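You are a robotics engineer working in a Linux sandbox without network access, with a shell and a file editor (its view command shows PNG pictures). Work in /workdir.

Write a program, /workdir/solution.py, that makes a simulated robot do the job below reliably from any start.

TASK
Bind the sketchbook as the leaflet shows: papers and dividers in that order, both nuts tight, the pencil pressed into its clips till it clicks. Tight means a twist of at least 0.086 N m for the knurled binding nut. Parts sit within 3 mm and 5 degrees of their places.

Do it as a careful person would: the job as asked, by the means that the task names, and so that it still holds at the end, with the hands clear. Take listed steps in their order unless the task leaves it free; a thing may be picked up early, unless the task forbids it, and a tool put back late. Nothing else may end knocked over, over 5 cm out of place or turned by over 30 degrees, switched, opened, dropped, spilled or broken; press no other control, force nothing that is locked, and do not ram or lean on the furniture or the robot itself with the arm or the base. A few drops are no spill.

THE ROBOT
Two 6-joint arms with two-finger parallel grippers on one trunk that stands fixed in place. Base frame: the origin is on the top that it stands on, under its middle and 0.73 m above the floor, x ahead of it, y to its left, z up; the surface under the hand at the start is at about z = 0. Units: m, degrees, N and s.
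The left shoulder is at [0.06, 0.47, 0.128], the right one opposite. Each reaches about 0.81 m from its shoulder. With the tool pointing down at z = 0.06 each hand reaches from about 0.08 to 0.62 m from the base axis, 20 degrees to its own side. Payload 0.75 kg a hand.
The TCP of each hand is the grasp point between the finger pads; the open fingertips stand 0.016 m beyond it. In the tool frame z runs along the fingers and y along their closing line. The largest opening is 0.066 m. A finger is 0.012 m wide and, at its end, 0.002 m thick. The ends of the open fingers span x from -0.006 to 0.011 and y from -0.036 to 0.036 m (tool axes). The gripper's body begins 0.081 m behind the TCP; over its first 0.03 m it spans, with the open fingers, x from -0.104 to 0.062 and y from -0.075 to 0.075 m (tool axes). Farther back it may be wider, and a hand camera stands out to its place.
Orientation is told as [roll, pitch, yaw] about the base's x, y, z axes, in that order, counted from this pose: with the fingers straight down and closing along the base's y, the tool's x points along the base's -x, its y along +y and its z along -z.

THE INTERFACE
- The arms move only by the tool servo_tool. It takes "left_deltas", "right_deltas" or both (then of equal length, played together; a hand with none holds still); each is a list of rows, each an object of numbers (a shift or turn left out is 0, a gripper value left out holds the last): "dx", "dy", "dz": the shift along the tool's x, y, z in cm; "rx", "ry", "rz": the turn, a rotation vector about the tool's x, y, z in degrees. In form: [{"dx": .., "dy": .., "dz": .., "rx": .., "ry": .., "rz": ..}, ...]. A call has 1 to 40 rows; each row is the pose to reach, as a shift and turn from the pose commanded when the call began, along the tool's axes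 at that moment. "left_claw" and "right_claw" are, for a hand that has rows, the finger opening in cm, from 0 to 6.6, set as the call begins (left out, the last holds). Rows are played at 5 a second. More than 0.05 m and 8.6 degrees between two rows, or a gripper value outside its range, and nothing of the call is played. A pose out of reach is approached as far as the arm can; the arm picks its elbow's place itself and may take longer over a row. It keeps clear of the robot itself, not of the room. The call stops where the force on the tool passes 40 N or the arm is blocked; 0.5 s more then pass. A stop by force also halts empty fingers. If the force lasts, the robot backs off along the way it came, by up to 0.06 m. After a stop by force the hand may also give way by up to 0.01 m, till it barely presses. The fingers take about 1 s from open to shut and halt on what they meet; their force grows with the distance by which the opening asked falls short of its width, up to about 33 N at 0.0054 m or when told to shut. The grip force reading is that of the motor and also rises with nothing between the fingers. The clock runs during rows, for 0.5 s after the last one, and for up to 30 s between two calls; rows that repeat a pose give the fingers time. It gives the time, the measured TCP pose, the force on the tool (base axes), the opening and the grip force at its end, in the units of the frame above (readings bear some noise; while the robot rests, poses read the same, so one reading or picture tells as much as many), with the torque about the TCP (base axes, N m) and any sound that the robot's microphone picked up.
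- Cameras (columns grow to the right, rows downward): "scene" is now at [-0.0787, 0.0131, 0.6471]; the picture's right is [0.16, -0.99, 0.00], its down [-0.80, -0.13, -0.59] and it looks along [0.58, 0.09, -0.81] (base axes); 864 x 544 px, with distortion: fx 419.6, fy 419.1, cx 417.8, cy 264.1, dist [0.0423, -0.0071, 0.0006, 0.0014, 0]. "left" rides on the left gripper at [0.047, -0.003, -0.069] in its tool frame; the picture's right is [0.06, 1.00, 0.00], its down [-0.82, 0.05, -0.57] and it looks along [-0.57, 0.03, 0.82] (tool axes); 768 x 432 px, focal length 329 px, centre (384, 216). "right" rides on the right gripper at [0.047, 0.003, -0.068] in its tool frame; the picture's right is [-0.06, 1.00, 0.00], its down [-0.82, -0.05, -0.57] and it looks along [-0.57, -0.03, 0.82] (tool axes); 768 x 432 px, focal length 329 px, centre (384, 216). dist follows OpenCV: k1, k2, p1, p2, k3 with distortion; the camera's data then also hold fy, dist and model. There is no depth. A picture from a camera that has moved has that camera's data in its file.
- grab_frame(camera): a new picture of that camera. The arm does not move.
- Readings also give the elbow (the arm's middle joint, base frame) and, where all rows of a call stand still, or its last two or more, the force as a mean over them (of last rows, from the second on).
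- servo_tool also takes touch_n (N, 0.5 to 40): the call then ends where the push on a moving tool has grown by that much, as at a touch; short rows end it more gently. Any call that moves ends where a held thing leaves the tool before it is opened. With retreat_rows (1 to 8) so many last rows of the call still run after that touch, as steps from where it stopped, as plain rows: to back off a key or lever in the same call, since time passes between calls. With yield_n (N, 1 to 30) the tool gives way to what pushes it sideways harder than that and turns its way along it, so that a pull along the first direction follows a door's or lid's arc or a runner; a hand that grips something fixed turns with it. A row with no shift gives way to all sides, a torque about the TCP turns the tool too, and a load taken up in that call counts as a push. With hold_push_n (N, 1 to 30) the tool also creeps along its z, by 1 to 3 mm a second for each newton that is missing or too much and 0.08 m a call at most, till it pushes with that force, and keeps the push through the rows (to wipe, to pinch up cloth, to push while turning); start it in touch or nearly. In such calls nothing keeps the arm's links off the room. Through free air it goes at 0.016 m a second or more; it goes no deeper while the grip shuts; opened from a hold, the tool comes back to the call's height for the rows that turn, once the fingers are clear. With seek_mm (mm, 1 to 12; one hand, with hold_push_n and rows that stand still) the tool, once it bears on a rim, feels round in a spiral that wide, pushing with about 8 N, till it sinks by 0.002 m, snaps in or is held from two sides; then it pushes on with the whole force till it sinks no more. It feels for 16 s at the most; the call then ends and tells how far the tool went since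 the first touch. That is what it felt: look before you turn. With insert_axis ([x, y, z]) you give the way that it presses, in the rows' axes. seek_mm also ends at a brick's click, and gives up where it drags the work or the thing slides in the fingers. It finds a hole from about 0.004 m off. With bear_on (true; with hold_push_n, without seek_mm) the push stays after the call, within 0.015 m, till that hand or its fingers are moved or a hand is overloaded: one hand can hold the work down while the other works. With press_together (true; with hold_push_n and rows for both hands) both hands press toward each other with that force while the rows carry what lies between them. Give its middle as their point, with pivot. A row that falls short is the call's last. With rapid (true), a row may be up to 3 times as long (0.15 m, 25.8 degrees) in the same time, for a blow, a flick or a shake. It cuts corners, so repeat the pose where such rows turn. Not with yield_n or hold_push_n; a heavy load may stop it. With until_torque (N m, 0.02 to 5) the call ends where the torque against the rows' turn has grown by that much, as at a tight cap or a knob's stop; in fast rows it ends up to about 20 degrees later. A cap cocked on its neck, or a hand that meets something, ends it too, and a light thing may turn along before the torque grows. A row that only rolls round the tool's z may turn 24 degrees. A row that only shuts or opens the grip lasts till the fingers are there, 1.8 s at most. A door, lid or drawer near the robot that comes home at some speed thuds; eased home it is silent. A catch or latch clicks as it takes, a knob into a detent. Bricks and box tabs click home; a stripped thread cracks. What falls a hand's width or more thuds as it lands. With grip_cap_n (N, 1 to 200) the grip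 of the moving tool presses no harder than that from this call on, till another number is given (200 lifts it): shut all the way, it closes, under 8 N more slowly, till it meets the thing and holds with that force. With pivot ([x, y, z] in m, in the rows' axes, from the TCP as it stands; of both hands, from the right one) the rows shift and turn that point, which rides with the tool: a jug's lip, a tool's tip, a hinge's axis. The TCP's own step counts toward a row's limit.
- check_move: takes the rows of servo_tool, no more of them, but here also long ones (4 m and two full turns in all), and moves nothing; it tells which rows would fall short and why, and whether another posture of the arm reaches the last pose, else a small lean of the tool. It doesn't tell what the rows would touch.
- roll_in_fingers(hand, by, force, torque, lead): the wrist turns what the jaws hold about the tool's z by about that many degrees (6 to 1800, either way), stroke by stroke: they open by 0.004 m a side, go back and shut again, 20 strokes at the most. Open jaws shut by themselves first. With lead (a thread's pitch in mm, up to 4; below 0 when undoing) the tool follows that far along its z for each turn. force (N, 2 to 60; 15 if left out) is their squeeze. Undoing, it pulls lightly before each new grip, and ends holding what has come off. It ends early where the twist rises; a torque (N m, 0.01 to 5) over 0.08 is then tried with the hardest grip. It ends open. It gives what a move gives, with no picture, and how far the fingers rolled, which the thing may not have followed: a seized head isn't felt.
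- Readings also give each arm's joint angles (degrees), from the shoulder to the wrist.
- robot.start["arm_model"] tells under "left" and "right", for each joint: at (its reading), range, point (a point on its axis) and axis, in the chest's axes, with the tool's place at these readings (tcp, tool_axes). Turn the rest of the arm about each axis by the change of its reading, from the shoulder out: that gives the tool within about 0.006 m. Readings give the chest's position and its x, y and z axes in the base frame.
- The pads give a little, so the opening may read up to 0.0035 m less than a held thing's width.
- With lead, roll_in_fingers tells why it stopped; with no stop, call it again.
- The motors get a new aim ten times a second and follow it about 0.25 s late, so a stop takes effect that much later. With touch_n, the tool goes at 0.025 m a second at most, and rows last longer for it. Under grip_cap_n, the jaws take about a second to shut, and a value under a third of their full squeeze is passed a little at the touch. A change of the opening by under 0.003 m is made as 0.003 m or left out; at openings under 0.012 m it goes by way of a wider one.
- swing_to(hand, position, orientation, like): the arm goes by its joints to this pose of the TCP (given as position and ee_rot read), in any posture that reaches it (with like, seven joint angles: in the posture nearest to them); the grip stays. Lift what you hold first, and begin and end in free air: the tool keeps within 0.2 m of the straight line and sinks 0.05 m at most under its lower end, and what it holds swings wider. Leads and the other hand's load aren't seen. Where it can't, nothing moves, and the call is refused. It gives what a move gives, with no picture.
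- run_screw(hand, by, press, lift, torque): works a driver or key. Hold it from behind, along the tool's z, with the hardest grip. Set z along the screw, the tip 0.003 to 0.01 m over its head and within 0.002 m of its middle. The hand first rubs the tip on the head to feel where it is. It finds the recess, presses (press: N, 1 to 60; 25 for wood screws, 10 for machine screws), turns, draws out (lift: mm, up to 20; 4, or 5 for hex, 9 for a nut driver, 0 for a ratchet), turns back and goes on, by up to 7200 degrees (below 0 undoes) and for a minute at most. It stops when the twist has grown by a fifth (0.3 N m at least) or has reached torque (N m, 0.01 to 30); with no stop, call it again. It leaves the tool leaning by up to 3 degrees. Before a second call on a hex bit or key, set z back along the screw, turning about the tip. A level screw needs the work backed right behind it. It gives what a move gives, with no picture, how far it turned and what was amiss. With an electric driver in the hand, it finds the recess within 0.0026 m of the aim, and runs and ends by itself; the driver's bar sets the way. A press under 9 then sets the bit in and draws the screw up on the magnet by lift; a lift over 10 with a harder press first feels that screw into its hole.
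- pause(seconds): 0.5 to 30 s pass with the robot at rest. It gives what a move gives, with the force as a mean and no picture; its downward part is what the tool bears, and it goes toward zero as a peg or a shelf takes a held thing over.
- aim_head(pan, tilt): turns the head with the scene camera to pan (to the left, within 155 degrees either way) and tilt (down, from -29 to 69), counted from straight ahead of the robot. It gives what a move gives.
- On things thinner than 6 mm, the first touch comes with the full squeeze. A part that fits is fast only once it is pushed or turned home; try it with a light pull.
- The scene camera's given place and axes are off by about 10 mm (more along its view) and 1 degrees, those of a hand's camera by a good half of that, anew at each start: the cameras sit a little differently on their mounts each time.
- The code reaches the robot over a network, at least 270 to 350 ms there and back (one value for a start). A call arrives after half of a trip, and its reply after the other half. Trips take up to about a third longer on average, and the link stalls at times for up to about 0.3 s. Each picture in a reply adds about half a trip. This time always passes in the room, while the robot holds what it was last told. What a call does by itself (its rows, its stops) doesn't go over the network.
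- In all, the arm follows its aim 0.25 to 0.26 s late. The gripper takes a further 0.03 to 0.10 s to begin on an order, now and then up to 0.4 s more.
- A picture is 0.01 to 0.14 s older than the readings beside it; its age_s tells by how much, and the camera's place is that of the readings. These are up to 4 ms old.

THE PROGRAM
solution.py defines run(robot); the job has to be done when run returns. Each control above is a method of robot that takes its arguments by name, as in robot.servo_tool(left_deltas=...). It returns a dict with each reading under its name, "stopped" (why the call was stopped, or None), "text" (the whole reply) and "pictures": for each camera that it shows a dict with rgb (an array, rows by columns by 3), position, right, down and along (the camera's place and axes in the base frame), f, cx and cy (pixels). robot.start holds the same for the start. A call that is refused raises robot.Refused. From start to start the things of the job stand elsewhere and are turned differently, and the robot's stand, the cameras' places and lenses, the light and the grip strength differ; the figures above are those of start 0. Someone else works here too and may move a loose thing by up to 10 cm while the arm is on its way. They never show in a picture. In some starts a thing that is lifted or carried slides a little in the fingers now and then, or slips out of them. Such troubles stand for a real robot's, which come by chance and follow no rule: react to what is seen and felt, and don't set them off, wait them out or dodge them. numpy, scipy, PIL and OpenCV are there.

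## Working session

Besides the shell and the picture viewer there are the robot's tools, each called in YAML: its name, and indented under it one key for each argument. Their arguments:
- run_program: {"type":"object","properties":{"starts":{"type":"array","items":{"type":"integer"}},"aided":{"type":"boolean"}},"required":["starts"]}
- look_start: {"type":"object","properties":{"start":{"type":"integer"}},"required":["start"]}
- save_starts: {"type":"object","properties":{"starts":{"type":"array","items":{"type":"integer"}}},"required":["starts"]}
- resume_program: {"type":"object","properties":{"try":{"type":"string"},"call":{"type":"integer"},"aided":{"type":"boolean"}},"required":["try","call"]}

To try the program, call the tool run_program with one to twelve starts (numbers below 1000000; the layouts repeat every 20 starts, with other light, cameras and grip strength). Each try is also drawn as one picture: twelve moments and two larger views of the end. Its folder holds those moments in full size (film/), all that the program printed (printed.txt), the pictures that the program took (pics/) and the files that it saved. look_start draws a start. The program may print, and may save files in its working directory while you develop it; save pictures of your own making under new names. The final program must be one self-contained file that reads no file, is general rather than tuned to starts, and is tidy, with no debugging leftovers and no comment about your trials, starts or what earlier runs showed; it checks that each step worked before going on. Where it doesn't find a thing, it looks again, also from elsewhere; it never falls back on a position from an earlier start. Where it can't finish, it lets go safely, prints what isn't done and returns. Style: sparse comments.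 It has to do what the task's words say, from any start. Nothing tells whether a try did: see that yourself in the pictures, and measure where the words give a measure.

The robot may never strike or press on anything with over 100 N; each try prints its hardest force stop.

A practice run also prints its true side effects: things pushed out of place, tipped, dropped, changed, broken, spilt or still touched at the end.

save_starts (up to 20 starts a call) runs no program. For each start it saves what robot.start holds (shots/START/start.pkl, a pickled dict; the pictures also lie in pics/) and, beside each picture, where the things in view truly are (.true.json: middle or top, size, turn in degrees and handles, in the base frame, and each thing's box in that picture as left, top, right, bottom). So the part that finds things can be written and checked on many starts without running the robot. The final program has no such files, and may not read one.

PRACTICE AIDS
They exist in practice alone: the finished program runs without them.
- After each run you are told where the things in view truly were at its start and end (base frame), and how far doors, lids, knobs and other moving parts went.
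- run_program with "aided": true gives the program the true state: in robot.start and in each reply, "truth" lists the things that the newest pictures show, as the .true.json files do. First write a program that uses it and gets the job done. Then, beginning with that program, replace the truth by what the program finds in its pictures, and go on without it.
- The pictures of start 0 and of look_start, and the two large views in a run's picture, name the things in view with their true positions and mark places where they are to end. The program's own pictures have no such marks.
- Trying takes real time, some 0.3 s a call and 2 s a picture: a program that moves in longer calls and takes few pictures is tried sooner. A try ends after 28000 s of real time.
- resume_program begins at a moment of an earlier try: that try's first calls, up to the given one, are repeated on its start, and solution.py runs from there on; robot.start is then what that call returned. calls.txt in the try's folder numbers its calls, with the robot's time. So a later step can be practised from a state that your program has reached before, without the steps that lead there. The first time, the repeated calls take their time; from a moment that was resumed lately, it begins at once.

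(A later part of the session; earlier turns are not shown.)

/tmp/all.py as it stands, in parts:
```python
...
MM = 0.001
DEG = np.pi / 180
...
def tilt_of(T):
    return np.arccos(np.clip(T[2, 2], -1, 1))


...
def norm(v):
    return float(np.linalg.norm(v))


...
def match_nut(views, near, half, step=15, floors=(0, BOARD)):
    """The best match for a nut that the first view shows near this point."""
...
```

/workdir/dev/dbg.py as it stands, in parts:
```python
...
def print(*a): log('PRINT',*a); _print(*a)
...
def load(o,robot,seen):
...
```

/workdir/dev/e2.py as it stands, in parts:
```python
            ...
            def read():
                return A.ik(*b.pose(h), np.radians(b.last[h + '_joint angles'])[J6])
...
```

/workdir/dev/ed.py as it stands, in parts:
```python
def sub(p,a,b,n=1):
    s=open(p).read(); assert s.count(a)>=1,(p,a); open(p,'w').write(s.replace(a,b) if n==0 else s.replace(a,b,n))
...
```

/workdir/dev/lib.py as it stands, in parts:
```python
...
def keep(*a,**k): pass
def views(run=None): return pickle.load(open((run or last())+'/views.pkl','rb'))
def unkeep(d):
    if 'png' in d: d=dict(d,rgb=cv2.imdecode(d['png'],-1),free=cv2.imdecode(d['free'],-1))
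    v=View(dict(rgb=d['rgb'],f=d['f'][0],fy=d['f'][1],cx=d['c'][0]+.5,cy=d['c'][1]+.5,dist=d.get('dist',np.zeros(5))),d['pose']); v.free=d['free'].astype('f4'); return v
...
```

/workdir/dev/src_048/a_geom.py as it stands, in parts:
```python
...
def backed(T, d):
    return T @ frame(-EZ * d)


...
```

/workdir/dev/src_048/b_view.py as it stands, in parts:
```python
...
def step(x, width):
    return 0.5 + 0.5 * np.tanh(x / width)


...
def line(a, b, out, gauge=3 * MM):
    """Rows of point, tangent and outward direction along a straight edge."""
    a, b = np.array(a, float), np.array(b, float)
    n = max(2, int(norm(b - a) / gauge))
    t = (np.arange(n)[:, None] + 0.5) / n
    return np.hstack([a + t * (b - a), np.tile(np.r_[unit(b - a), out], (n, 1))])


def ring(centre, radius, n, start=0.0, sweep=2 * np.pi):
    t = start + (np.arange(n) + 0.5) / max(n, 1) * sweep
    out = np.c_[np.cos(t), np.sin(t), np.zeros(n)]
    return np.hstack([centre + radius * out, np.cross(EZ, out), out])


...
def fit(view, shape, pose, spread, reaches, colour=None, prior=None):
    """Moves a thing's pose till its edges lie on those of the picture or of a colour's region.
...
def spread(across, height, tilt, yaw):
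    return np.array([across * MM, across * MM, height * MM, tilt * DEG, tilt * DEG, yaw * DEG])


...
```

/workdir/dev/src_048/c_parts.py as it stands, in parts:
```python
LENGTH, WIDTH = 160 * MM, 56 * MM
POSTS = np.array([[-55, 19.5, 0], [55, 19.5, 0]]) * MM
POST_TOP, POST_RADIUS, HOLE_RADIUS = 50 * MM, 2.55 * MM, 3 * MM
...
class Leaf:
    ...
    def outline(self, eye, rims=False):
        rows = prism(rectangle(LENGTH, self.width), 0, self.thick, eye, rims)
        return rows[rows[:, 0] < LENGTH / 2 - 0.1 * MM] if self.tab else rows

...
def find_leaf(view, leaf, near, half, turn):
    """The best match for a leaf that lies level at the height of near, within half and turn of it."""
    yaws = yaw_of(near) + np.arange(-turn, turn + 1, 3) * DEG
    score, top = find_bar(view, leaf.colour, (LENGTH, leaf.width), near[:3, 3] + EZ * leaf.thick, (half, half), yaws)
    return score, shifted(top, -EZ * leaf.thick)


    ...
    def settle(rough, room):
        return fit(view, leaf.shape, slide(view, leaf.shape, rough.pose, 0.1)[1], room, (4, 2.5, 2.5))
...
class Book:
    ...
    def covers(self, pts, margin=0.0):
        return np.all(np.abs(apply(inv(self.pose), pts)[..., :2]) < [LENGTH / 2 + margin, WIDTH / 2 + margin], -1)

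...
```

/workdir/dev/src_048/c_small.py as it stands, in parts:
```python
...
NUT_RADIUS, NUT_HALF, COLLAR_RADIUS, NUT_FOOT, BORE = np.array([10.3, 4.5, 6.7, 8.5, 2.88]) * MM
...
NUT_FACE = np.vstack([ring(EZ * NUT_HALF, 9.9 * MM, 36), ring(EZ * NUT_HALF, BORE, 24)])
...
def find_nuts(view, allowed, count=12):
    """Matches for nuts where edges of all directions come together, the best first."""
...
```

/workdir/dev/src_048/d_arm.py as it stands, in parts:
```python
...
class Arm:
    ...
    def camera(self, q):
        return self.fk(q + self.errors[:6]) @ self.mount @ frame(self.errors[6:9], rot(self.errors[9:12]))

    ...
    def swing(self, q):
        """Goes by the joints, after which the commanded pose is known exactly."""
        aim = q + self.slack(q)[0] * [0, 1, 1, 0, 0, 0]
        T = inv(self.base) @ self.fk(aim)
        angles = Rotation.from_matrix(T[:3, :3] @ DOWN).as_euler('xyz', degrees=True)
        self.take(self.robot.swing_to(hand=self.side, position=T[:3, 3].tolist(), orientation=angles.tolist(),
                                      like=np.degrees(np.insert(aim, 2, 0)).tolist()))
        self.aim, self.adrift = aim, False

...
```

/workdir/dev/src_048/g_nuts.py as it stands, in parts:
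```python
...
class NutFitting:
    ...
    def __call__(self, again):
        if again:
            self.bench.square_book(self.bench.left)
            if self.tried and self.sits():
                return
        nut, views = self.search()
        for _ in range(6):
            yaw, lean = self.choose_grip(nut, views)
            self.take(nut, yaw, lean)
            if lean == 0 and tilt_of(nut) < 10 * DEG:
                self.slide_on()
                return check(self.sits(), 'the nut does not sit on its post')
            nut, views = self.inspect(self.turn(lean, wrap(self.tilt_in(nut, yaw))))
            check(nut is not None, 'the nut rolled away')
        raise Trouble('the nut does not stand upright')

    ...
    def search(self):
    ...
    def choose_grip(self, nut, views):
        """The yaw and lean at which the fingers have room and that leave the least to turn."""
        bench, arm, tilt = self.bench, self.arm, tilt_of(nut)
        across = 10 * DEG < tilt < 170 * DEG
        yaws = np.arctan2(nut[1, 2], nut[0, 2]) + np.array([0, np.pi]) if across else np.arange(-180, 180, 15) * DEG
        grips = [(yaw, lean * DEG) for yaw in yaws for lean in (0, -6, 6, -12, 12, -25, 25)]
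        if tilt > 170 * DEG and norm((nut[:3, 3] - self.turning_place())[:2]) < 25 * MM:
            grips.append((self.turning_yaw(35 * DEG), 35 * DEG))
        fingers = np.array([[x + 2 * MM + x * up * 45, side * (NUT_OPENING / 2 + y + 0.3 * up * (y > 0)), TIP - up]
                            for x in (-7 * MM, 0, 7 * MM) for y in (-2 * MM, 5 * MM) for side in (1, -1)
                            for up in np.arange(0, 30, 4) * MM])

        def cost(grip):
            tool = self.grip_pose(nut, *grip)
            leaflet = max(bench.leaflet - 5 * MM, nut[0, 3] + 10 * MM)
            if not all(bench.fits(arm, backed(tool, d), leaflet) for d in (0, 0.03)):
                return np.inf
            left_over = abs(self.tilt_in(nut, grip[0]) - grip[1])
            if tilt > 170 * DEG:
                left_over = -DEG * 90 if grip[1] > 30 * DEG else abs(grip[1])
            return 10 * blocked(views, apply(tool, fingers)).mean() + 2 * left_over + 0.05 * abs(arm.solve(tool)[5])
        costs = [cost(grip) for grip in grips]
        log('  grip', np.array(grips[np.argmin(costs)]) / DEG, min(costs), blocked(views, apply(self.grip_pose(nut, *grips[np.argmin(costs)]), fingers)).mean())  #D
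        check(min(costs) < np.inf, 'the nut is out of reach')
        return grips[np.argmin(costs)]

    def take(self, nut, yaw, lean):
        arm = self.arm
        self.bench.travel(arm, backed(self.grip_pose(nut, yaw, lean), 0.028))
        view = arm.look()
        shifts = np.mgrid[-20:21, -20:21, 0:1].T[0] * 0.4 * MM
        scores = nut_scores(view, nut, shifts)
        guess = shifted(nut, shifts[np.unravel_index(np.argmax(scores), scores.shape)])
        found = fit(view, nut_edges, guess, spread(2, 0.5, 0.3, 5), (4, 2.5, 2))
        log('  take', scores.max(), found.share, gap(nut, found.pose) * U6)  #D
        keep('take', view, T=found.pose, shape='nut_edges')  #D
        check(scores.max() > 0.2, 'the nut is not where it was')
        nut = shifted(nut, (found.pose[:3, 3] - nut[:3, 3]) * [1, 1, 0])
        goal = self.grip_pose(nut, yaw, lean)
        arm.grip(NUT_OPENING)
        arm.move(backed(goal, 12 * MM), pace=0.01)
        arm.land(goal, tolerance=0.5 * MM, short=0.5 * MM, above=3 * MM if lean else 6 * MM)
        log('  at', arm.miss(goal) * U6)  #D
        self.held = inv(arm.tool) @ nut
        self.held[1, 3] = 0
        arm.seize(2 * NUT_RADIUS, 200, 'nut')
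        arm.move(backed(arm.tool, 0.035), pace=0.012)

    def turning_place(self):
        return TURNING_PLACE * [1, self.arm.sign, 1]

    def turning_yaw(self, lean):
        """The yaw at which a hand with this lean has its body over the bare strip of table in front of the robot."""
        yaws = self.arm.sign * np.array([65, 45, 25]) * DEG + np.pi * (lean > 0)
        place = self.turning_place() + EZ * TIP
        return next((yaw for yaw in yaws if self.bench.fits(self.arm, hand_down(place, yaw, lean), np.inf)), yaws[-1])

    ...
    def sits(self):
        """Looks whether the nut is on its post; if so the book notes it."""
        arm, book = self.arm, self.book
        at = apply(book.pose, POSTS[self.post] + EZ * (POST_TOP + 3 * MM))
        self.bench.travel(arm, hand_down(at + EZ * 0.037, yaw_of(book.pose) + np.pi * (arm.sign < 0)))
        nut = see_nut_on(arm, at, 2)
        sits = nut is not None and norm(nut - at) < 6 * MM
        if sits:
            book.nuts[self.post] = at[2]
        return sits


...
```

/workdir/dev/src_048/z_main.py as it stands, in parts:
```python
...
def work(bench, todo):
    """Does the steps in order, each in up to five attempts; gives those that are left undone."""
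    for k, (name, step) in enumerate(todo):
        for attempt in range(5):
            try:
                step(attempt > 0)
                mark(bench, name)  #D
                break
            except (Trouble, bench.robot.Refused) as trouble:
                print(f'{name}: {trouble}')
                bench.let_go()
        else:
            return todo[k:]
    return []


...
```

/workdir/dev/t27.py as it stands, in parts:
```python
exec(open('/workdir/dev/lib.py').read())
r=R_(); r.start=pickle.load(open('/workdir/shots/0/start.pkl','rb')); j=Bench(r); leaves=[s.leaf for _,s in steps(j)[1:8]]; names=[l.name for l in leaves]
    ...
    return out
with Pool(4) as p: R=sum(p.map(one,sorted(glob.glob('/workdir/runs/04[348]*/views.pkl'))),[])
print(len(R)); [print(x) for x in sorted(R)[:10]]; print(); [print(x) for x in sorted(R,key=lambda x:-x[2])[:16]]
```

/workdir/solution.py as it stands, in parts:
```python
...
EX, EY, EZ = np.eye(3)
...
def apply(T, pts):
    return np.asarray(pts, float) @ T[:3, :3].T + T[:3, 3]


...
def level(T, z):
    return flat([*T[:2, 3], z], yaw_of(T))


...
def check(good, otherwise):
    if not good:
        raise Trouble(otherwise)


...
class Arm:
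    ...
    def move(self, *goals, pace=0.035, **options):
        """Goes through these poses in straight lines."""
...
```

View /workdir/v/a.png

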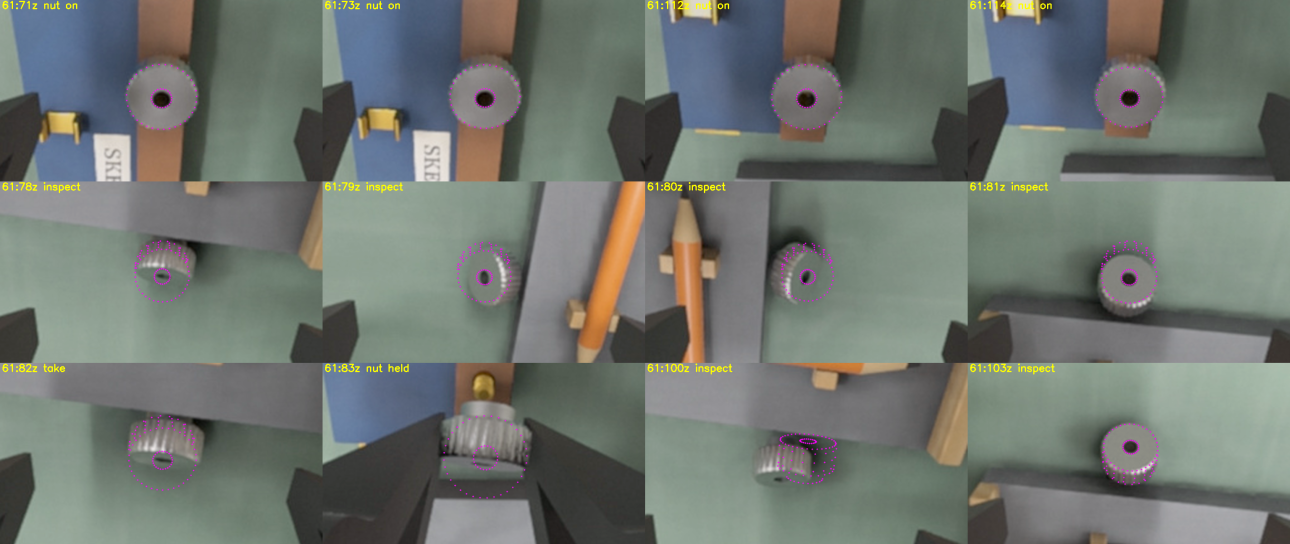

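```bash
cd /workdir; cat > dev/t28.py <<'EOF'
exec(open('/workdir/dev/lib.py').read())
from multiprocessing import Pool
def one(f):
    out=[]; V=pickle.load(open(f,'rb')); L=[l.split() for l in open(f.replace('views.pkl','log.txt')) if '   take ' in l]
    for i,d in enumerate(V):
        if d['tag']!='take': continue
        l=[x for x in L if x[2]=='#%d'%i][0]; view=unkeep(d); T=d['T']
        sc,n=match_nut([view],T[:3,3],12*MM)
        ang=np.degrees(np.arccos(np.clip(n[:3,2]@T[:3,2],-1,1)))
        out.append((float(l[5]),float(l[4]),round(sc,2),'tilt %.0f -> %.0f, axis diff %.0f, shift %.1f'%(tilt_of(T)/DEG,tilt_of(n)/DEG,ang,norm(n[:3,3]-T[:3,3])*1e3),f.split('/')[-2],i,round(ang)))
    return out
with Pool(4) as p: R=sum(p.map(one,sorted(glob.glob('/workdir/runs/04[348]*/views.pkl'))),[])
print(len(R)); [print(x) for x in sorted(R)[:16]]; print(); [print(x) for x in sorted(R,key=lambda x:x[1]-x[2])[:12]]
EOF
time python dev/t28.py
```

```text
91
(0.32, 0.22, 0.37, 'tilt 0 -> 52, axis diff 52, shift 2.7', '048_start61', 93, 52)
(0.4, 0.27, 0.36, 'tilt 0 -> 90, axis diff 90, shift 7.4', '048_start61', 82, 90)
(0.41, 0.03, 0.05, 'tilt 0 -> 52, axis diff 52, shift 10.5', '044_start74', 61, 52)
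(0.57, 0.78, 0.86, 'tilt 180 -> 0, axis diff 180, shift 4.3', '044_start55', 84, 180)
(0.59, 0.72, 0.86, 'tilt 180 -> 0, axis diff 180, shift 4.3', '043_start48', 77, 180)
(0.63, 0.47, 0.49, 'tilt 52 -> 52, axis diff 1, shift 0.2', '044_start59', 85, 1)
(0.68, 0.72, 0.7, 'tilt 52 -> 52, axis diff 2, shift 0.4', '044_start79', 92, 2)
(0.7, 0.65, 0.62, 'tilt 0 -> 0, axis diff 0, shift 0.1', '044_start52', 64, 0)
(0.71, 0.58, 0.58, 'tilt 180 -> 180, axis diff 0, shift 0.3', '048_start68', 74, 0)
(0.71, 0.72, 0.72, 'tilt 0 -> 0, axis diff 0, shift 0.1', '043_start46', 63, 0)
(0.73, 0.58, 0.57, 'tilt 0 -> 0, axis diff 0, shift 0.0', '043_start44', 62, 0)
(0.73, 0.58, 0.58, 'tilt 0 -> 0, axis diff 0, shift 0.7', '044_start56', 90, 0)
(0.73, 0.61, 0.6, 'tilt 0 -> 0, axis diff 0, shift 0.2', '044_start55', 63, 0)
(0.73, 0.66, 0.65, 'tilt 0 -> 0, axis diff 0, shift 0.1', '043_start46', 73, 0)
(0.74, 0.59, 0.58, 'tilt 0 -> 0, axis diff 0, shift 0.6', '048_start60', 63, 0)
(0.74, 0.61, 0.61, 'tilt 0 -> 0, axis diff 0, shift 0.1', '044_start69', 91, 0)

(0.32, 0.22, 0.37, 'tilt 0 -> 52, axis diff 52, shift 2.7', '048_start61', 93, 52)
(0.59, 0.72, 0.86, 'tilt 180 -> 0, axis diff 180, shift 4.3', '043_start48', 77, 180)
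(0.4, 0.27, 0.36, 'tilt 0 -> 90, axis diff 90, shift 7.4', '048_start61', 82, 90)
(0.8, 0.74, 0.83, 'tilt 180 -> 0, axis diff 180, shift 4.4', '048_start68', 79, 180)
(0.57, 0.78, 0.86, 'tilt 180 -> 0, axis diff 180, shift 4.3', '044_start55', 84, 180)
(0.87, 0.71, 0.73, 'tilt 0 -> 0, axis diff 0, shift 0.5', '044_start58', 81, 0)
(0.63, 0.47, 0.49, 'tilt 52 -> 52, axis diff 1, shift 0.2', '044_start59', 85, 1)
(0.8, 0.66, 0.68, 'tilt 0 -> 0, axis diff 0, shift 0.1', '044_start74', 69, 0)
(0.41, 0.03, 0.05, 'tilt 0 -> 52, axis diff 52, shift 10.5', '044_start74', 61, 52)
(0.82, 0.68, 0.7, 'tilt 0 -> 0, axis diff 0, shift 0.1', '044_start59', 66, 0)
(0.82, 0.85, 0.86, 'tilt 0 -> 0, axis diff 0, shift 0.1', '043_start47', 73, 0)
(0.84, 0.75, 0.76, 'tilt 0 -> 0, axis diff 0, shift 0.6', '043_start47', 78, 0)
real	0m40.804s
user	1m16.888s
sys	0m0.749s
```

```bash
cd /workdir; cat > /tmp/e.py <<'EOF'
exec(open('dev/ed.py').read())
g='src/g_nuts.py'
sub(g,"""            self.take(nut, yaw, lean)
            if lean == 0 and tilt_of(nut) < 10 * DEG:
""","""            sure = self.take(nut, yaw, lean) > 0.36 or self.in_turning_place(nut)
            if sure and lean == 0 and tilt_of(nut) < 10 * DEG:
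""")
sub(g,"if tilt > 170 * DEG and norm((nut[:3, 3] - self.turning_place())[:2]) < 25 * MM:","if tilt > 170 * DEG and self.in_turning_place(nut):")
sub(g,"""    def take(self, nut, yaw, lean):
""","""    def take(self, nut, yaw, lean):
        \"\"\"Picks the nut up; gives how well it matched this pose from close by.\"\"\"
""")
sub(g,"""        arm.move(backed(arm.tool, 0.035), pace=0.012)

""","""        arm.move(backed(arm.tool, 0.035), pace=0.012)
        return scores.max()

""")
sub(g,"""    def turning_yaw(self""","""    def in_turning_place(self, nut):
        return norm((nut[:3, 3] - self.turning_place())[:2]) < 25 * MM

    def turning_yaw(self""")
sub(g,"norm(nut - at) < 6 * MM","norm(nut - at) < 7.5 * MM")
EOF
python /tmp/e.py; cat > dev/final.py <<'EOF'
import glob,re,ast,collections,sys
s=''.join(open(f).read() for f in sorted(glob.glob('/workdir/src/*.py')))
s=''.join(l for l in s.splitlines(True) if not l.rstrip().endswith('#D'))
open(sys.argv[1] if len(sys.argv)>1 else '/workdir/solution.py','w').write(s)
t=ast.parse(s); c=collections.Counter(re.findall(r'[A-Za-z_]\w*',s))
print('used once:',[n for n,k in c.items() if k==1 and re.search(r'(def |class |import |^|, |self\.)%s\b *(\(|=|:|,|$)'%n,s,re.M) and (re.search(r'(def|class|import) %s\b'%n,s) or n.isupper() or re.search(r'self\.%s\b'%n,s))])
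for fn in ast.walk(t):
    if isinstance(fn,ast.FunctionDef):
        st={n.id for n in ast.walk(fn) if isinstance(n,ast.Name) and isinstance(n.ctx,ast.Store)}|{a.arg for a in fn.args.args}
        ld={n.id for n in ast.walk(fn) if isinstance(n,ast.Name) and isinstance(n.ctx,ast.Load)}
        if st-ld-{'_','self'}: print('unused in',fn.name,st-ld-{'_','self'})
import builtins
bound={n.id for n in ast.walk(t) if isinstance(n,ast.Name) and isinstance(n.ctx,ast.Store)}|{n.name for n in ast.walk(t) if isinstance(n,(ast.FunctionDef,ast.ClassDef,ast.ExceptHandler))}|{n.arg for n in ast.walk(t) if isinstance(n,ast.arg)}|{(a.asname or a.name) for n in ast.walk(t) if isinstance(n,(ast.Import,ast.ImportFrom)) for a in n.names}|set(dir(builtins))
print('undefined:',{n.id for n in ast.walk(t) if isinstance(n,ast.Name)}-bound)
print(len(s.splitlines()),'lines; longest',max(map(len,s.splitlines())),'; >125:',sum(len(l)>125 for l in s.splitlines()))
EOF
python dev/final.py; cat src/a_geom.py; sed -n '24,$p' src/b_view.py | grep -v '#D$'
```

```text
used once: []
unused in run_down {'again'}
unused in tighten {'again'}
unused in __call__ {'again'}
undefined: set()
1860 lines; longest 138 ; >125: 9
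"""Binds the sketchbook: stacks the leaves on the posts, tightens both nuts, clips the pencil in."""
from contextlib import suppress

import cv2
import numpy as np
from scipy.ndimage import gaussian_filter1d
from scipy.spatial.transform import Rotation

MM = 0.001
DEG = np.pi / 180
EX, EY, EZ = np.eye(3)
DOWN = np.diag([-1.0, 1.0, -1.0])


class Trouble(Exception):
    pass


def rot(vec):
    return cv2.Rodrigues(np.asarray(vec, float).reshape(3, 1))[0]


def rotvec(R):
    return Rotation.from_matrix(R).as_rotvec()


def frame(p=(0, 0, 0), R=np.eye(3)):
    T = np.eye(4)
    T[:3, :3], T[:3, 3] = R, p
    return T


def flat(p, yaw):
    return frame(p, rot(EZ * yaw))


def inv(T):
    return frame(-T[:3, :3].T @ T[:3, 3], T[:3, :3].T)


def apply(T, pts):
    return np.asarray(pts, float) @ T[:3, :3].T + T[:3, 3]


def shifted(T, d):
    return frame(T[:3, 3] + d, T[:3, :3])


def gap(A, B):
    """Shift and turn, in the parent's axes, that take frame A to frame B."""
    return np.r_[B[:3, 3] - A[:3, 3], rotvec(B[:3, :3] @ A[:3, :3].T)]


def nudged(T, d):
    return frame(T[:3, 3] + d[:3], rot(d[3:]) @ T[:3, :3])


def yaw_of(T):
    return np.arctan2(T[1, 0], T[0, 0])


def tilt_of(T):
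    return np.arccos(np.clip(T[2, 2], -1, 1))


def wrap(a):
    return (a + np.pi) % (2 * np.pi) - np.pi


def unit(v):
    return v / np.maximum(np.linalg.norm(v, axis=-1, keepdims=True), 1e-12)


def norm(v):
    return float(np.linalg.norm(v))


def hand_down(p, yaw, lean=0.0):
    """A tool pose; a positive lean lowers the gripper's long side, a negative one the camera's side."""
    return frame(p, rot(EZ * yaw) @ rot(EY * lean) @ DOWN)


def backed(T, d):
    return T @ frame(-EZ * d)


def level(T, z):
    return flat([*T[:2, 3], z], yaw_of(T))


def turned(T, really=True):
    return T @ flat([0, 0, 0], np.pi * really)


def raised(T, z):
    return shifted(T, EZ * max(0, z - T[2, 3]))


def check(good, otherwise):
    if not good:
        raise Trouble(otherwise)

class View:
    """A picture with the camera's pose and a mask of the pixels that nothing of the robot hides."""

    def __init__(self, pic, pose):
        self.rgb = pic['rgb'].astype(np.float32)
        self.pose = pose
        self.focal = np.array([pic['f'], pic.get('fy', pic['f'])])
        self.centre = np.array([pic['cx'], pic['cy']]) - 0.5
        self.dist = np.array(pic.get('dist', np.zeros(5)), float)
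        self.free = np.zeros(self.rgb.shape[:2], np.float32)
        self.free[3:-3, 3:-3] = 1
        log = np.log(cv2.GaussianBlur(self.rgb, (0, 0), 1.0) + 6)
        tone = np.dstack([log[..., 0] - log[..., 1], log[..., 2] - log[..., 1], log.mean(2)])
        few = tone[::3, ::3].reshape(-1, 3)
        green = few[(few[:, 0] < -0.09) & (few[:, 1] < -0.02) & (few[:, 1] > -0.3) & (few[:, 2] > 3.9)]
        table = np.median(green, 0) if len(green) > 300 else TABLE + [0, 0, 4.8]
        self.tone = (tone - table + TABLE).astype(np.float32)
        self.maps = {}

    @property
    def eye(self):
        return self.pose[:3, 3]

    def pixel(self, pts):
        c = (np.asarray(pts, float) - self.eye) @ self.pose[:3, :3]
        xy = np.clip(c[..., :2] / np.maximum(c[..., 2:], 1e-3), -2.5, 2.5)
        if self.dist.any():
            k1, k2, p1, p2, k3 = self.dist
            x, y = xy[..., 0], xy[..., 1]
            r2 = x * x + y * y
            near = np.minimum(r2, 2.5)
            k = 1 + near * (k1 + near * (k2 + near * k3))
            xy = np.stack([x * k + 2 * p1 * x * y + p2 * (r2 + 2 * x * x), y * k + p1 * (r2 + 2 * y * y) + 2 * p2 * x * y], -1)
        return xy * self.focal + self.centre

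    def hide(self, pts, margin=3, flat=False):
        """Masks the convex hull of these points, or of these pixels if flat."""
        uv = pts if flat else self.pixel(pts)
        hull = cv2.convexHull(np.round(uv).astype(np.int32))
        cv2.fillConvexPoly(self.free, hull, 0)
        cv2.polylines(self.free, [hull], True, 0, 2 * margin + 1)

    def shows(self, pts):
        return sample(self.free, self.pixel(pts)) > 0.99

    def likeness(self, colour):
        if colour not in self.maps:
            a, b, light = self.tone.transpose(2, 0, 1)
            if colour in HUES:
                size = np.hypot(*HUES[colour])
                ca, cb = np.array(HUES[colour]) / size
                along, across = (a * ca + b * cb) / size, np.abs(a * cb - b * ca)
                glare = step(cv2.blur(self.rgb.max(2), (3, 3)) - 244, 4)
                like = step(along * (1 + glare) - 0.55, 0.12) * step(1.8 - along, 0.2) * step(0.06 + 0.11 * size - across, 0.035)
            else:
                like = step(0.11 - np.hypot(a, b - 0.01), 0.03)
                if colour == 'white':
                    like = like * step(light - 0.2, 0.1)
                elif colour == 'black':
                    like = like * step(-0.62 - light, 0.12)
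            self.maps[colour] = like.astype(np.float32)
        return self.maps[colour]

    def grain(self):
        """The direction of edges, as cosine and sine of twice its angle, and their strength from 0 to 1."""
        if 'grain' not in self.maps:
            log = np.log(cv2.GaussianBlur(self.rgb, (0, 0), 0.8) + 12)
            log = 2 * log - log.mean(2, keepdims=True)
            gx, gy = (cv2.Sobel(log, -1, *order, scale=1 / 8) for order in ((1, 0), (0, 1)))
            grain = np.dstack([(gx * gx - gy * gy).sum(2), 2 * (gx * gy).sum(2), (gx * gx + gy * gy).sum(2)])
            grain = cv2.GaussianBlur(grain, (0, 0), 0.8)
            grain /= grain[..., 2:] + 4 * np.median(grain[self.free > 0, 2]) + 3e-4
            self.maps['grain'] = grain * self.free[..., None]
        return self.maps['grain']

    def ground(self, uv, z):
        """Where the ray through a pixel of an undistorted picture meets the level plane at z."""
        ray = self.pose[:3, :3] @ np.r_[(uv - self.centre) / self.focal, 1]
        return self.eye + ray * (z - self.eye[2]) / min(ray[2], -1e-3)

    def plan(self, img, middle, half, res):
        """The picture laid out on the level plane through middle: rows along y, columns along x."""
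        xs, ys = (np.arange(-round(h / res), round(h / res) + 1) * res for h in half)
        grid = np.stack(np.broadcast_arrays(xs[None], ys[:, None], 0.0), -1) + middle
        uv = self.pixel(grid)
        return sample(img, uv), (sample(self.free, uv) > 0.99).astype(np.float32), grid

    def edges(self, img, uv, normal, reach, falling):
        """Offsets and strengths of the three clearest edges along each normal."""
        s = np.arange(-reach - 2.5, reach + 2.6, 0.5)
        at = uv[:, None] + s[None, :, None] * normal[:, None]
        side = (normal[:, ::-1] * [1, -1])[:, None]
        profile = sum(sample(img, at + t * side) for t in (-1.5, 0, 1.5)) / 3
        if not falling:
            level = profile.mean(axis=(1, 2), keepdims=True) + 8
            profile = (profile / level) ** GAMMA * level / GAMMA
        slope = gaussian_filter1d(profile, 1.7, axis=1, order=1, mode='nearest') * 2
        slope = np.maximum(-slope, 0) if falling else np.linalg.norm(slope.reshape(*at.shape[:2], -1), axis=2)
        a, b, c = slope[:, 3:-5], slope[:, 4:-4], slope[:, 5:-3]
        peaks = np.where((b > a) & (b >= c) & (sample(self.free, at)[:, 4:-4] > 0.99), b, 0)
        offsets = s[4:-4] + 0.25 * (a - c) / np.minimum(a - 2 * b + c, -1e-9)
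        best = np.argsort(-peaks, axis=1)[:, :3]
        return np.take_along_axis(offsets, best, 1), np.take_along_axis(peaks, best, 1)


def line(a, b, out, gauge=3 * MM):
    """Rows of point, tangent and outward direction along a straight edge."""
    a, b = np.array(a, float), np.array(b, float)
    n = max(2, int(norm(b - a) / gauge))
    t = (np.arange(n)[:, None] + 0.5) / n
    return np.hstack([a + t * (b - a), np.tile(np.r_[unit(b - a), out], (n, 1))])


def ring(centre, radius, n, start=0.0, sweep=2 * np.pi):
    t = start + (np.arange(n) + 0.5) / max(n, 1) * sweep
    out = np.c_[np.cos(t), np.sin(t), np.zeros(n)]
    return np.hstack([centre + radius * out, np.cross(EZ, out), out])


def rod(a, b, radius, eye, gauge=2 * MM):
    a, b = np.array(a, float), np.array(b, float)
    side = unit(np.cross(b - a, eye - a))
    return np.vstack([line(a + s * radius * side, b + s * radius * side, s * side, gauge) for s in (1, -1)])


def lathe(centre, profile, eye, gauge):
    """The outline, seen from above, of an upright turned body; profile lists radius and height from the bottom up."""
    eye = eye - centre
    far, azimuth = max(norm(eye[:2]), 1e-6), np.arctan2(eye[1], eye[0])
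    walls = list(zip(profile, profile[1:]))
    limits = [np.arccos(np.clip((r - (r - r1) / (z1 - z) * (eye[2] - z)) / far, -1, 1)) for (r, z), (r1, z1) in walls]
    rows = []
    for side in (1, -1):
        for ((r, z), (r1, z1)), limit in zip(walls, limits):
            out = np.array([np.cos(azimuth + side * limit), np.sin(azimuth + side * limit), 0])
            if 0 < limit < np.pi:
                rows.append(line(centre + r * out + EZ * z, centre + r1 * out + EZ * z1, out, gauge))
        for (r, z), a, b in zip(profile, [0] + limits, limits + [np.pi]):
            rows.append(ring(centre + EZ * z, r, max(0, round((b - a) * r / gauge * 2)), azimuth + side * a, side * (b - a)))
    return np.vstack(rows)


def prism(corners, low, high, eye, rims=True):
    """The outline of an upright prism, with the top rims of the walls that face the eye."""
    edges = []
    for a, b in zip(corners, np.roll(corners, -1, axis=0)):
        out = unit(np.array([b[1] - a[1], a[0] - b[0], 0]))
        facing = out[:2] @ (eye[:2] - a)
        wall = facing * (high - low) / max(norm(eye - [*(a + b) / 2, high]) ** 2, 1e-9)
        edges.append(line([*a, low if facing > 0 else high], [*b, low if facing > 0 else high], out))
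        if rims and wall > 0.012:
            edges.append(line([*a, high], [*b, high], out))
    return np.vstack(edges)


class Fit:
    def __init__(self, pose, info, hits, seen):
        self.pose, self.info, self.hits, self.seen = pose, info, hits, seen
        self.share = hits / max(seen, 1)


def fit(view, shape, pose, spread, reaches, colour=None, prior=None):
    """Moves a thing's pose till its edges lie on those of the picture or of a colour's region.

    spread gives the standard deviations of the prior pose: three shifts and three turns in base axes.
    """
    prior = pose if prior is None else prior
    stiff = np.diag(1 / np.asarray(spread, float) ** 2)
    img, faint = (view.likeness(colour), 0.04) if colour else (view.rgb, 1.5)
    info, hits, seen = np.zeros((6, 6)), 0, 0
    for reach in reaches:
        rows = shape(apply(inv(pose), view.eye))
        rows = rows[view.shows(apply(pose, rows[:, :3]))] if len(rows) else rows
        if len(rows) < 4:
            return Fit(pose, info, 0, 0)
        pts = apply(pose, rows[:, :3])
        uv = view.pixel(pts)
        normal = unit(view.pixel(pts + 1e-4 * rows[:, 3:6] @ pose[:3, :3].T) - uv)[:, ::-1] * [1, -1]
        outward = view.pixel(pts + 1e-4 * rows[:, 6:9] @ pose[:3, :3].T) - uv
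        normal *= np.where((normal * outward).sum(1) < 0, -1, 1)[:, None]
        offsets, strength = view.edges(img, uv, normal, reach, colour is not None)
        clear = strength > np.maximum(faint, 0.2 * strength[:, :1])
        for scale in np.array([0.6, 0.4, 0.25, 0.2]) * reach:
            pts = apply(pose, rows[:, :3])
            now = view.pixel(pts)
            miss = offsets - ((now - uv) * normal).sum(1)[:, None]
            pick = np.argmax(np.where(clear, np.sqrt(strength) / (1 + (miss / scale) ** 2), -1), 1)[:, None]
            miss, found, power = (np.take_along_axis(x, pick, 1)[:, 0] for x in (miss, clear, strength))
            J = np.stack([((view.pixel(pts + 1e-5 * e) - now) * normal).sum(1) / 1e-5 for e in np.eye(3)], 1)
            J = np.hstack([J, np.cross(pts - pose[:3, 3], J)])
            w = found * np.minimum(1, power / (3 * faint)) / (1 + (miss / scale) ** 2) ** 2 / max(0.7, reach / 4) ** 2
            info = J.T @ (J * w[:, None])
            pose = nudged(pose, np.linalg.solve(info + stiff, J.T @ (w * miss) + stiff @ gap(pose, prior)))
        hits, seen = int((found & (np.abs(miss) < max(0.9, reach / 4))).sum()), len(rows)
    return Fit(pose, info, hits, seen)


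def alignment(view, rows, pose, shifts=np.zeros((1, 1, 3))):
    """How well the picture's edges run along these rows, from -1 to 1, for each shift of them."""
    uv, ahead = (view.pixel(apply(pose, rows[:, :3] + shifts + d * rows[:, 3:6])) for d in (0, MM))
    angle, grain = 2 * np.arctan2(*(ahead - uv).transpose(2, 0, 1)[::-1]), sample(view.grain(), uv)
    scores = -(grain[..., 0] * np.cos(angle) + grain[..., 1] * np.sin(angle)).sum(1)
    return scores / np.maximum(sample(view.free, uv).sum(1), 0.4 * len(rows))


def slide(view, shape, pose, reach):
    """For a long thing whose sides fit: the score and pose, either way round, at which its other edges fit best."""
    best, shifts = (-1.0, pose), EX * np.arange(-reach, reach, 0.6 * MM)[:, None, None]
    for handicap, T in ((0, pose), (0.05, turned(pose))):
        rows = shape(apply(inv(T), view.eye))
        scores = alignment(view, rows[np.abs(rows[:, 3]) < 0.99], T, shifts) - handicap
        if scores.max() > best[0]:
            best = (float(scores.max()), T @ frame(shifts[np.argmax(scores), 0]))
    return best


def spread(across, height, tilt, yaw):
    return np.array([across * MM, across * MM, height * MM, tilt * DEG, tilt * DEG, yaw * DEG])


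def find_bar(view, colour, size, middle, half, yaws, res=1.5 * MM, allowed=None):
    """Best match of a coloured rectangle on a level plane: its score from 0 to 1 and its pose."""
    length, width = size
    pad = length / 2 + 10 * MM
    like, free, grid = view.plan(view.likeness(colour), middle, np.add(half, pad), res)
    n = int(pad / res)
    y, x = np.mgrid[-n:n + 1, -n:n + 1] * res
    best = (0.0, flat(middle, yaws[0]))
    for yaw in yaws:
        u, v = x * np.cos(yaw) + y * np.sin(yaw), y * np.cos(yaw) - x * np.sin(yaw)
        beyond = np.maximum(np.abs(u) - length / 2, np.abs(v) - width / 2)
        score = 1
        for band, value in (((beyond < 0) & (beyond > -9 * MM), like), ((beyond > MM) & (beyond < 8 * MM), 1 - like)):
            band = (band / band.sum()).astype(np.float32)
            shown = cv2.matchTemplate(free, band, cv2.TM_CCORR)
            score = score * cv2.matchTemplate(value * free, band, cv2.TM_CCORR) / np.maximum(shown, 0.45)
        places = grid[n:-n, n:-n]
        if allowed:
            score = score * allowed(places)
        k = np.unravel_index(np.argmax(score), score.shape)
        if score[k] > best[0]:
            best = (float(score[k]), flat(places[k], yaw))
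    return best
```

```bash
cd /workdir; sed -n '1,/def let_go/p' src/e_job.py | grep -v '#D$'; grep -v '#D$' src/h_pencil.py; grep -n "heard" src/*.py; awk 'length>125{print FILENAME":"FNR": "$0}' src/*.py | grep -v '#D$'
```

```text
BENCH = flat([0.22, 0.025, 0], -90 * DEG)
# Where both arms reach all of the book: the lowest and highest x and y of its middle.
BENCH_LIMITS = np.array([[0.135, 0.018], [0.225, 0.062]])
CRUISE = 0.085
LEAFLET_SLOPE = np.tan(27 * DEG)
# The front of the gripper's body and of its camera, in the tool frame.
BODY = np.array([[x, y, -81] for x in np.linspace(-104, 62, 5) for y in np.linspace(-75, 75, 5)] + [[64, 0, -57]]) * MM


def grasp(T, flip, along, depth):
    """The tool's pose for a grip across a thing's long edges, with the fingertips depth below its underside."""
    return turned(T, flip) @ hand_down([along, 0, TIP - depth], 0)


class Bench:
    """The two arms, what the scene camera shows, and the book."""

    def __init__(self, robot):
        self.robot = robot
        self.arms = []
        self.arms += [Arm(robot, side, self.arms) for side in ('left', 'right')]
        self.left, self.right = self.arms
        self.book, self.place = Book(), BENCH
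        self.scene, self.scene_shift, self.leaflet = None, np.zeros(3), None

    def other(self, arm):
        return self.arms[arm is self.left]

    def nearer(self, point):
        return self.arms[int(point[1] < 0)]

    def travel(self, arm, goal, height=CRUISE):
        """Goes up, across and down, once the other arm is out of the way."""
        other = self.other(arm)
        if abs(other.tool[1, 3] - goal[1, 3]) < 0.3 or other.tool[1, 3] * other.sign < 0.2:
            self.park(other, 0.33 if goal[1, 3] * other.sign < 0.06 else 0.5)
        self.cross(arm, goal, height)

    def cross(self, arm, goal, height=CRUISE):
        way = [raised(T, height) for T in (arm.tool, goal) if T[2, 3] < height - 3 * MM]
        arm.move(*way, goal)
        if norm(arm.miss(goal)[:3]) > 7 * MM and goal[2, 3] > 0.07:
            arm.swing(arm.solve(goal))

    def park(self, arm, out=0.5):
        self.cross(arm, hand_down([0.3, out * arm.sign, 0.22 if out > 0.4 else 0.15], -(out < 0.4) * arm.sign * 90 * DEG))

    def fits(self, arm, tool, leaflet):
        """Whether the arm reaches this pose with its gripper's body clear of the leaflet and the book."""
        body = apply(tool, BODY)
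        return ((body[:, 0] - LEAFLET_SLOPE * body[:, 2]).max() < leaflet
                and not (self.book.covers(body, 25 * MM) & (body[:, 2] < 62 * MM)).any() and arm.solve(tool) is not None)

    def let_go(self):


class Clipping:
    """Lays the pencil on its clips, tip toward the tabs, and presses it in."""

    def __init__(self, bench):
        self.bench, self.book = bench, bench.book
        self.arm, self.held = bench.left, None

    def __call__(self, again):
        self.bench.square_book(self.arm)
        lies = self.see_on_book() if self.held is not None else None
        for _ in range(5):
            if self.in_place(lies, 3 * MM) and (self.clicked() or self.press()):
                return check(self.in_place(self.see_on_book(), 3 * MM), 'the pencil is not in its place')
            pencil = self.pick(self.find() if lies is None else self.book.pose @ lies)
            if self.in_place(lies, 12 * MM):
                self.book.pose = level(pencil @ inv(lies), 0)
                self.arm.move(shifted(self.arm.tool, EZ * 14 * MM), pace=0.01)
            else:
                self.bring()
            self.lay()
            lies = self.see_on_book()
        raise Trouble('the pencil does not click into its clips')

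    @staticmethod
    def in_place(lies, within):
        return lies is not None and np.abs(lies[:3, 3] - CLIPPED)[:2].max() < within and abs(yaw_of(lies)) < 4 * DEG

    def clicked(self):
        return self.held is not None and any(sound in self.arm.heard for sound in ('snap', 'click'))

    def look_across(self, thing):
        """A picture in which a long thing runs from side to side, so that both its ends show."""
        bench, arm = self.bench, self.arm
        ways = [hand_down([*thing[:2, 3], 0.11], yaw_of(thing) + k * 90 * DEG) @ frame(-EX * 0.012) for k in (1, -1)]
        ways = [T for T in ways if bench.fits(arm, T, bench.leaflet)]
        check(ways, 'the pencil is out of reach')
        bench.travel(arm, min(ways, key=lambda T: abs(arm.solve(T)[5])))
        return arm.look()

    def find(self):
        bench = self.bench
        bench.survey()
        strip = self.book.leaves[-1]
        bench.scene.hide(apply(self.book.pose @ self.book.seat(strip), strip.corners()))
        score, seen = find_barrel(bench.scene, np.array([0.3, 0, 0.025]), (0.24, 0.52), np.arange(-90, 90, 2) * DEG, 2 * MM)
        check(score > 0.25, 'the pencil is not in sight')
        self.arm = bench.nearer(seen[:3, 3])
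        view = self.look_across(seen)

        def match(z):
            return locate_pencil(view, level(seen, z), 0.04, spread(8, 4, 0.5, 3))
        rough = max((match(z * MM) for z in (4, 13, 22, 29, 42)), key=lambda m: m[0] * m[1].share)[1]
        cone, found = match(rough.pose[2, 3])
        check(cone > 0.5 and found.share > 0.4, 'the pencil is not where it was')
        return level(found.pose, max(found.pose[2, 3], PENCIL_RADIUS))

    def pick(self, pencil):
        arm = self.arm

        def grip_pose():
            below = min(4.5 * MM, pencil[2, 3] - 0.5 * MM)
            return hand_down(pencil[:3, 3] + EZ * (TIP - below), yaw_of(turned(pencil, arm.sign < 0)))
        self.bench.travel(arm, shifted(grip_pose(), EZ * 0.028))
        view = arm.look()
        found = fit_pencil(view, pencil, spread(3, 0.5, 0.5, 3))
        check(found.share > 0.4, 'the pencil is not where it was')
        pencil = level(found.pose, pencil[2, 3])
        arm.grip(20 * MM)
        arm.land(grip_pose(), short=0.5 * MM)
        self.held = inv(arm.tool) @ pencil
        self.held[1, 3] = 0
        arm.seize(2 * PENCIL_RADIUS, 200, 'pencil')
        arm.heard = ''
        return pencil

    def over(self, z):
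        return self.book.pose @ frame(CLIPPED + EZ * z) @ inv(self.held)

    def see_held(self):
        arm, view = self.arm, self.arm.look()
        found = fit_pencil(view, arm.tool @ self.held, spread(1, 1.5, 2, 2))
        check(arm.opening > 4 * MM and found.share > 0.4, 'the pencil is not in the fingers')
        view.hide(apply(found.pose, PENCIL_BOX))
        return view

    def bring(self):
        arm, book = self.arm, self.book
        self.bench.travel(arm, self.over(55 * MM) @ frame(EX * 0.05), 0.09)
        self.bench.see_book(arm, view=self.see_held(), least=0.18)
        arm.move(self.over(16 * MM), pace=0.015)
        view = self.see_held()
        found = fit(view, book.shape, book.pose, spread(2, 1, 0.5, 1), (6, 3.5, 2.5))
        book.pose = level(found.pose, 0)

    def lay(self):
        arm, goal = self.arm, self.over(2 * MM)
        arm.land(goal, self.held[:3, 3], 0.5 * MM, 1.5 * MM, 12 * MM)
        arm.release(18 * MM)
        arm.move(raised(arm.tool, 0.085), pace=0.012)
        arm.grip(OPEN)

    def see_on_book(self):
        """The pencil's pose in the book's frame if it lies about along its clips; else None."""
        view = self.look_across(self.book.pose)
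        self.bench.see_book(self.arm, view=view)
        cone, found = locate_pencil(view, self.book.pose @ frame(CLIPPED), 0.025, spread(3, 0.5, 0.3, 2))
        pose = inv(self.book.pose) @ found.pose
        return level(pose, pose[2, 3]) if cone > 0.5 and found.share > 0.4 else None

    def press(self):
        """Presses ever harder with the ends of both fingers, which lie across the pencil; gives whether it clicked."""
        arm = self.arm
        tips, hand = np.array([3.5 * MM, 0, TIP]), frame([0, 0, 0], arm.tool[:3, :3])
        goal = shifted(hand, apply(self.book.pose, CLIPPED + EZ * PENCIL_RADIUS) - apply(hand, tips))
        arm.grip(16 * MM)
        arm.land(goal, tips, 1.5 * MM, 2 * MM)
        for push in (16, 24, 31):
            if not self.clicked():
                arm.press(push)
        arm.move(shifted(arm.tool, EZ * 0.03), pace=0.01)
        arm.grip(OPEN)
        return self.clicked()
src/d_arm.py:40:        self.source, self.heard = None, ''
src/d_arm.py:96:        self.heard += str(reply.get('heard', ''))
src/d_arm.py:97:        if reply.get('heard'): log('HEARD', reply['heard'])  #D
src/h_pencil.py:31:        return self.held is not None and any(sound in self.arm.heard for sound in ('snap', 'click'))
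src/h_pencil.py:81:        arm.heard = ''
src/b_view.py:56:             xy = np.stack([x * k + 2 * p1 * x * y + p2 * (r2 + 2 * x * x), y * k + p1 * (r2 + 2 * y * y) + 2 * p2 * x * y], -1)
src/b_view.py:77:                 like = step(along * (1 + glare) - 0.55, 0.12) * step(1.8 - along, 0.2) * step(0.06 + 0.11 * size - across, 0.035)
src/c_parts.py:61:     score, on_floors, leaning = 0, [], [settle(fit(view, leaf.shape, near, spread(5, 1, 1, 2), (9, 5, 3)), spread(3, 3, 3, 2))]
src/c_parts.py:111:         parts = [(leaf.outline(eye - at, True), at) for leaf, at in seats] + [(NUT_FACE, POSTS[k] + EZ * z) for k, z in self.nuts.items()]
src/c_small.py:10:                       + [line(p[:3] - EZ * NUT_HALF, p[:3] + EZ * NUT_HALF, p[6:], 2.9 * MM) for p in ring(0, NUT_RADIUS, 16)])
src/c_small.py:89:     grey = cv2.GaussianBlur(step(0.22 - np.hypot(*view.tone[..., :2].transpose(2, 0, 1)), 0.04), (0, 0), 0.5 * NUT_RADIUS * scale)
src/f_leaves.py:133:         guesses = [seat] + [find_leaf(view, leaf, level(seat, z), 0.03, 12)[1] for z in np.arange(book.height, POST_TOP, 7 * MM)]
src/f_leaves.py:136:         face = apply(found.pose, np.mgrid[-1:1:21j, -1:1:7j, 1:2].T.reshape(-1, 3) * [0.46 * LENGTH, 0.4 * leaf.width, leaf.thick])
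src/g_nuts.py:55:                 sightings += [(score - 0.15 * self.book.covers(T[:3, 3], 15 * MM), T) for score, T in find_nuts(view, allowed)]
```

```bash
cd /workdir; cat > /tmp/e.py <<'EOF'
exec(open('dev/ed.py').read())
sub('src/b_view.py',"""            xy = np.stack([x * k + 2 * p1 * x * y + p2 * (r2 + 2 * x * x), y * k + p1 * (r2 + 2 * y * y) + 2 * p2 * x * y], -1)
""","""            xy = np.stack([x * k + 2 * p1 * x * y + p2 * (r2 + 2 * x * x),
                           y * k + p1 * (r2 + 2 * y * y) + 2 * p2 * x * y], -1)
""")
sub('src/b_view.py',"""                like = step(along * (1 + glare) - 0.55, 0.12) * step(1.8 - along, 0.2) * step(0.06 + 0.11 * size - across, 0.035)
""","""                like = (step(along * (1 + glare) - 0.55, 0.12) * step(1.8 - along, 0.2)
                        * step(0.06 + 0.11 * size - across, 0.035))
""")
sub('src/c_parts.py',"""    score, on_floors, leaning = 0, [], [settle(fit(view, leaf.shape, near, spread(5, 1, 1, 2), (9, 5, 3)), spread(3, 3, 3, 2))]
""","""    score, on_floors = 0, []
    leaning = [settle(fit(view, leaf.shape, near, spread(5, 1, 1, 2), (9, 5, 3)), spread(3, 3, 3, 2))]
""")
sub('src/c_parts.py',"""        parts = [(leaf.outline(eye - at, True), at) for leaf, at in seats] + [(NUT_FACE, POSTS[k] + EZ * z) for k, z in self.nuts.items()]
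""","""        parts = [(leaf.outline(eye - at, True), at) for leaf, at in seats]
        parts += [(NUT_FACE, POSTS[k] + EZ * z) for k, z in self.nuts.items()]
""")
sub('src/c_small.py',"""                      + [line(p[:3] - EZ * NUT_HALF, p[:3] + EZ * NUT_HALF, p[6:], 2.9 * MM) for p in ring(0, NUT_RADIUS, 16)])
""","""                      + [line(p[:3] - EZ * NUT_HALF, p[:3] + EZ * NUT_HALF, p[6:], 2.9 * MM)
                         for p in ring(0, NUT_RADIUS, 16)])
""")
sub('src/c_small.py',"""    grey = cv2.GaussianBlur(step(0.22 - np.hypot(*view.tone[..., :2].transpose(2, 0, 1)), 0.04), (0, 0), 0.5 * NUT_RADIUS * scale)
""","""    chroma = np.hypot(view.tone[..., 0], view.tone[..., 1])
    grey = cv2.GaussianBlur(step(0.22 - chroma, 0.04), (0, 0), 0.5 * NUT_RADIUS * scale)
""")
sub('src/f_leaves.py',"""        guesses = [seat] + [find_leaf(view, leaf, level(seat, z), 0.03, 12)[1] for z in np.arange(book.height, POST_TOP, 7 * MM)]
""","""        heights = np.arange(book.height, POST_TOP, 7 * MM)
        guesses = [seat] + [find_leaf(view, leaf, level(seat, z), 0.03, 12)[1] for z in heights]
""")
sub('src/f_leaves.py',"""        face = apply(found.pose, np.mgrid[-1:1:21j, -1:1:7j, 1:2].T.reshape(-1, 3) * [0.46 * LENGTH, 0.4 * leaf.width, leaf.thick])
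""","""        grid = np.mgrid[-1:1:21j, -1:1:7j, 1:2].T.reshape(-1, 3)
        face = apply(found.pose, grid * [0.46 * LENGTH, 0.4 * leaf.width, leaf.thick])
""")
sub('src/g_nuts.py',"""                sightings += [(score - 0.15 * self.book.covers(T[:3, 3], 15 * MM), T) for score, T in find_nuts(view, allowed)]
""","""                sightings += [(score - 0.15 * self.book.covers(T[:3, 3], 15 * MM), T)
                              for score, T in find_nuts(view, allowed)]
""")
sub('src/d_arm.py','''        """Goes by the joints, after which the commanded pose is known exactly."""
''','''        """Goes by the joints, after which the commanded pose is known exactly."""
        check(q is not None, f'the {self.side} arm has no posture for its goal')
''')
sub('src/z_main.py',"except (Trouble, bench.robot.Refused) as trouble:","except (Trouble, bench.robot.Refused, np.linalg.LinAlgError, cv2.error) as trouble:")
EOF
python /tmp/e.py; python dev/final.py; grep -n "#" solution.py | cut -c1-170; grep -n "open(\|pickle\|truth\|log(" solution.py; rm -rf dev/src_051; cp -r src dev/src_051; cp solution.py dev/final_051.py; python - <<'EOF'
import pickle,runpy,types
m=runpy.run_path('/workdir/solution.py')
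r=types.SimpleNamespace(start=pickle.load(open('/workdir/shots/0/start.pkl','rb')))
b=m['Bench'](r); print(len(m['steps'](b)))
v=m['View'](r.start['pictures']['left'],b.left.camera(b.left.q)); print(len(m['find_nuts'](v,lambda p:True)))
EOF
```

```text
used once: []
unused in run_down {'again'}
unused in tighten {'again'}
unused in __call__ {'again'}
undefined: set()
1870 lines; longest 125 ; >125: 0
104:# Colours are log(R/G), log(B/G) and log brightness, with the table top as the reference.
516:# The nut's frame is in the middle of its knurled head, with z up and the collar below.
627:# The pencil's frame is in its middle, with x toward the tip.
673:# One finger in the tool frame, with y counted from its pad: both corners of its tip and a point up each edge.
701:        # Six joint offsets, the camera's shift and turn on its mount, and x, y and yaw of a landmark.
973:# Where both arms reach all of the book: the lowest and highest x and y of its middle.
977:# The front of the gripper's body and of its camera, in the tool frame.
1366:# Where a hand looks for nuts: the side, y and a row of x.
1604:# A nut that is set on its post spins freely for more turns than these.
1695:            # Late in a stroke the fingers push the nut sideways, which adds to the reading.
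1843:            # Each nut squeezes the stack and so slackens the other.
104:# Colours are log(R/G), log(B/G) and log brightness, with the table top as the reference.
137:        log = np.log(cv2.GaussianBlur(self.rgb, (0, 0), 1.0) + 6)
194:            log = np.log(cv2.GaussianBlur(self.rgb, (0, 0), 0.8) + 12)
17
12
```

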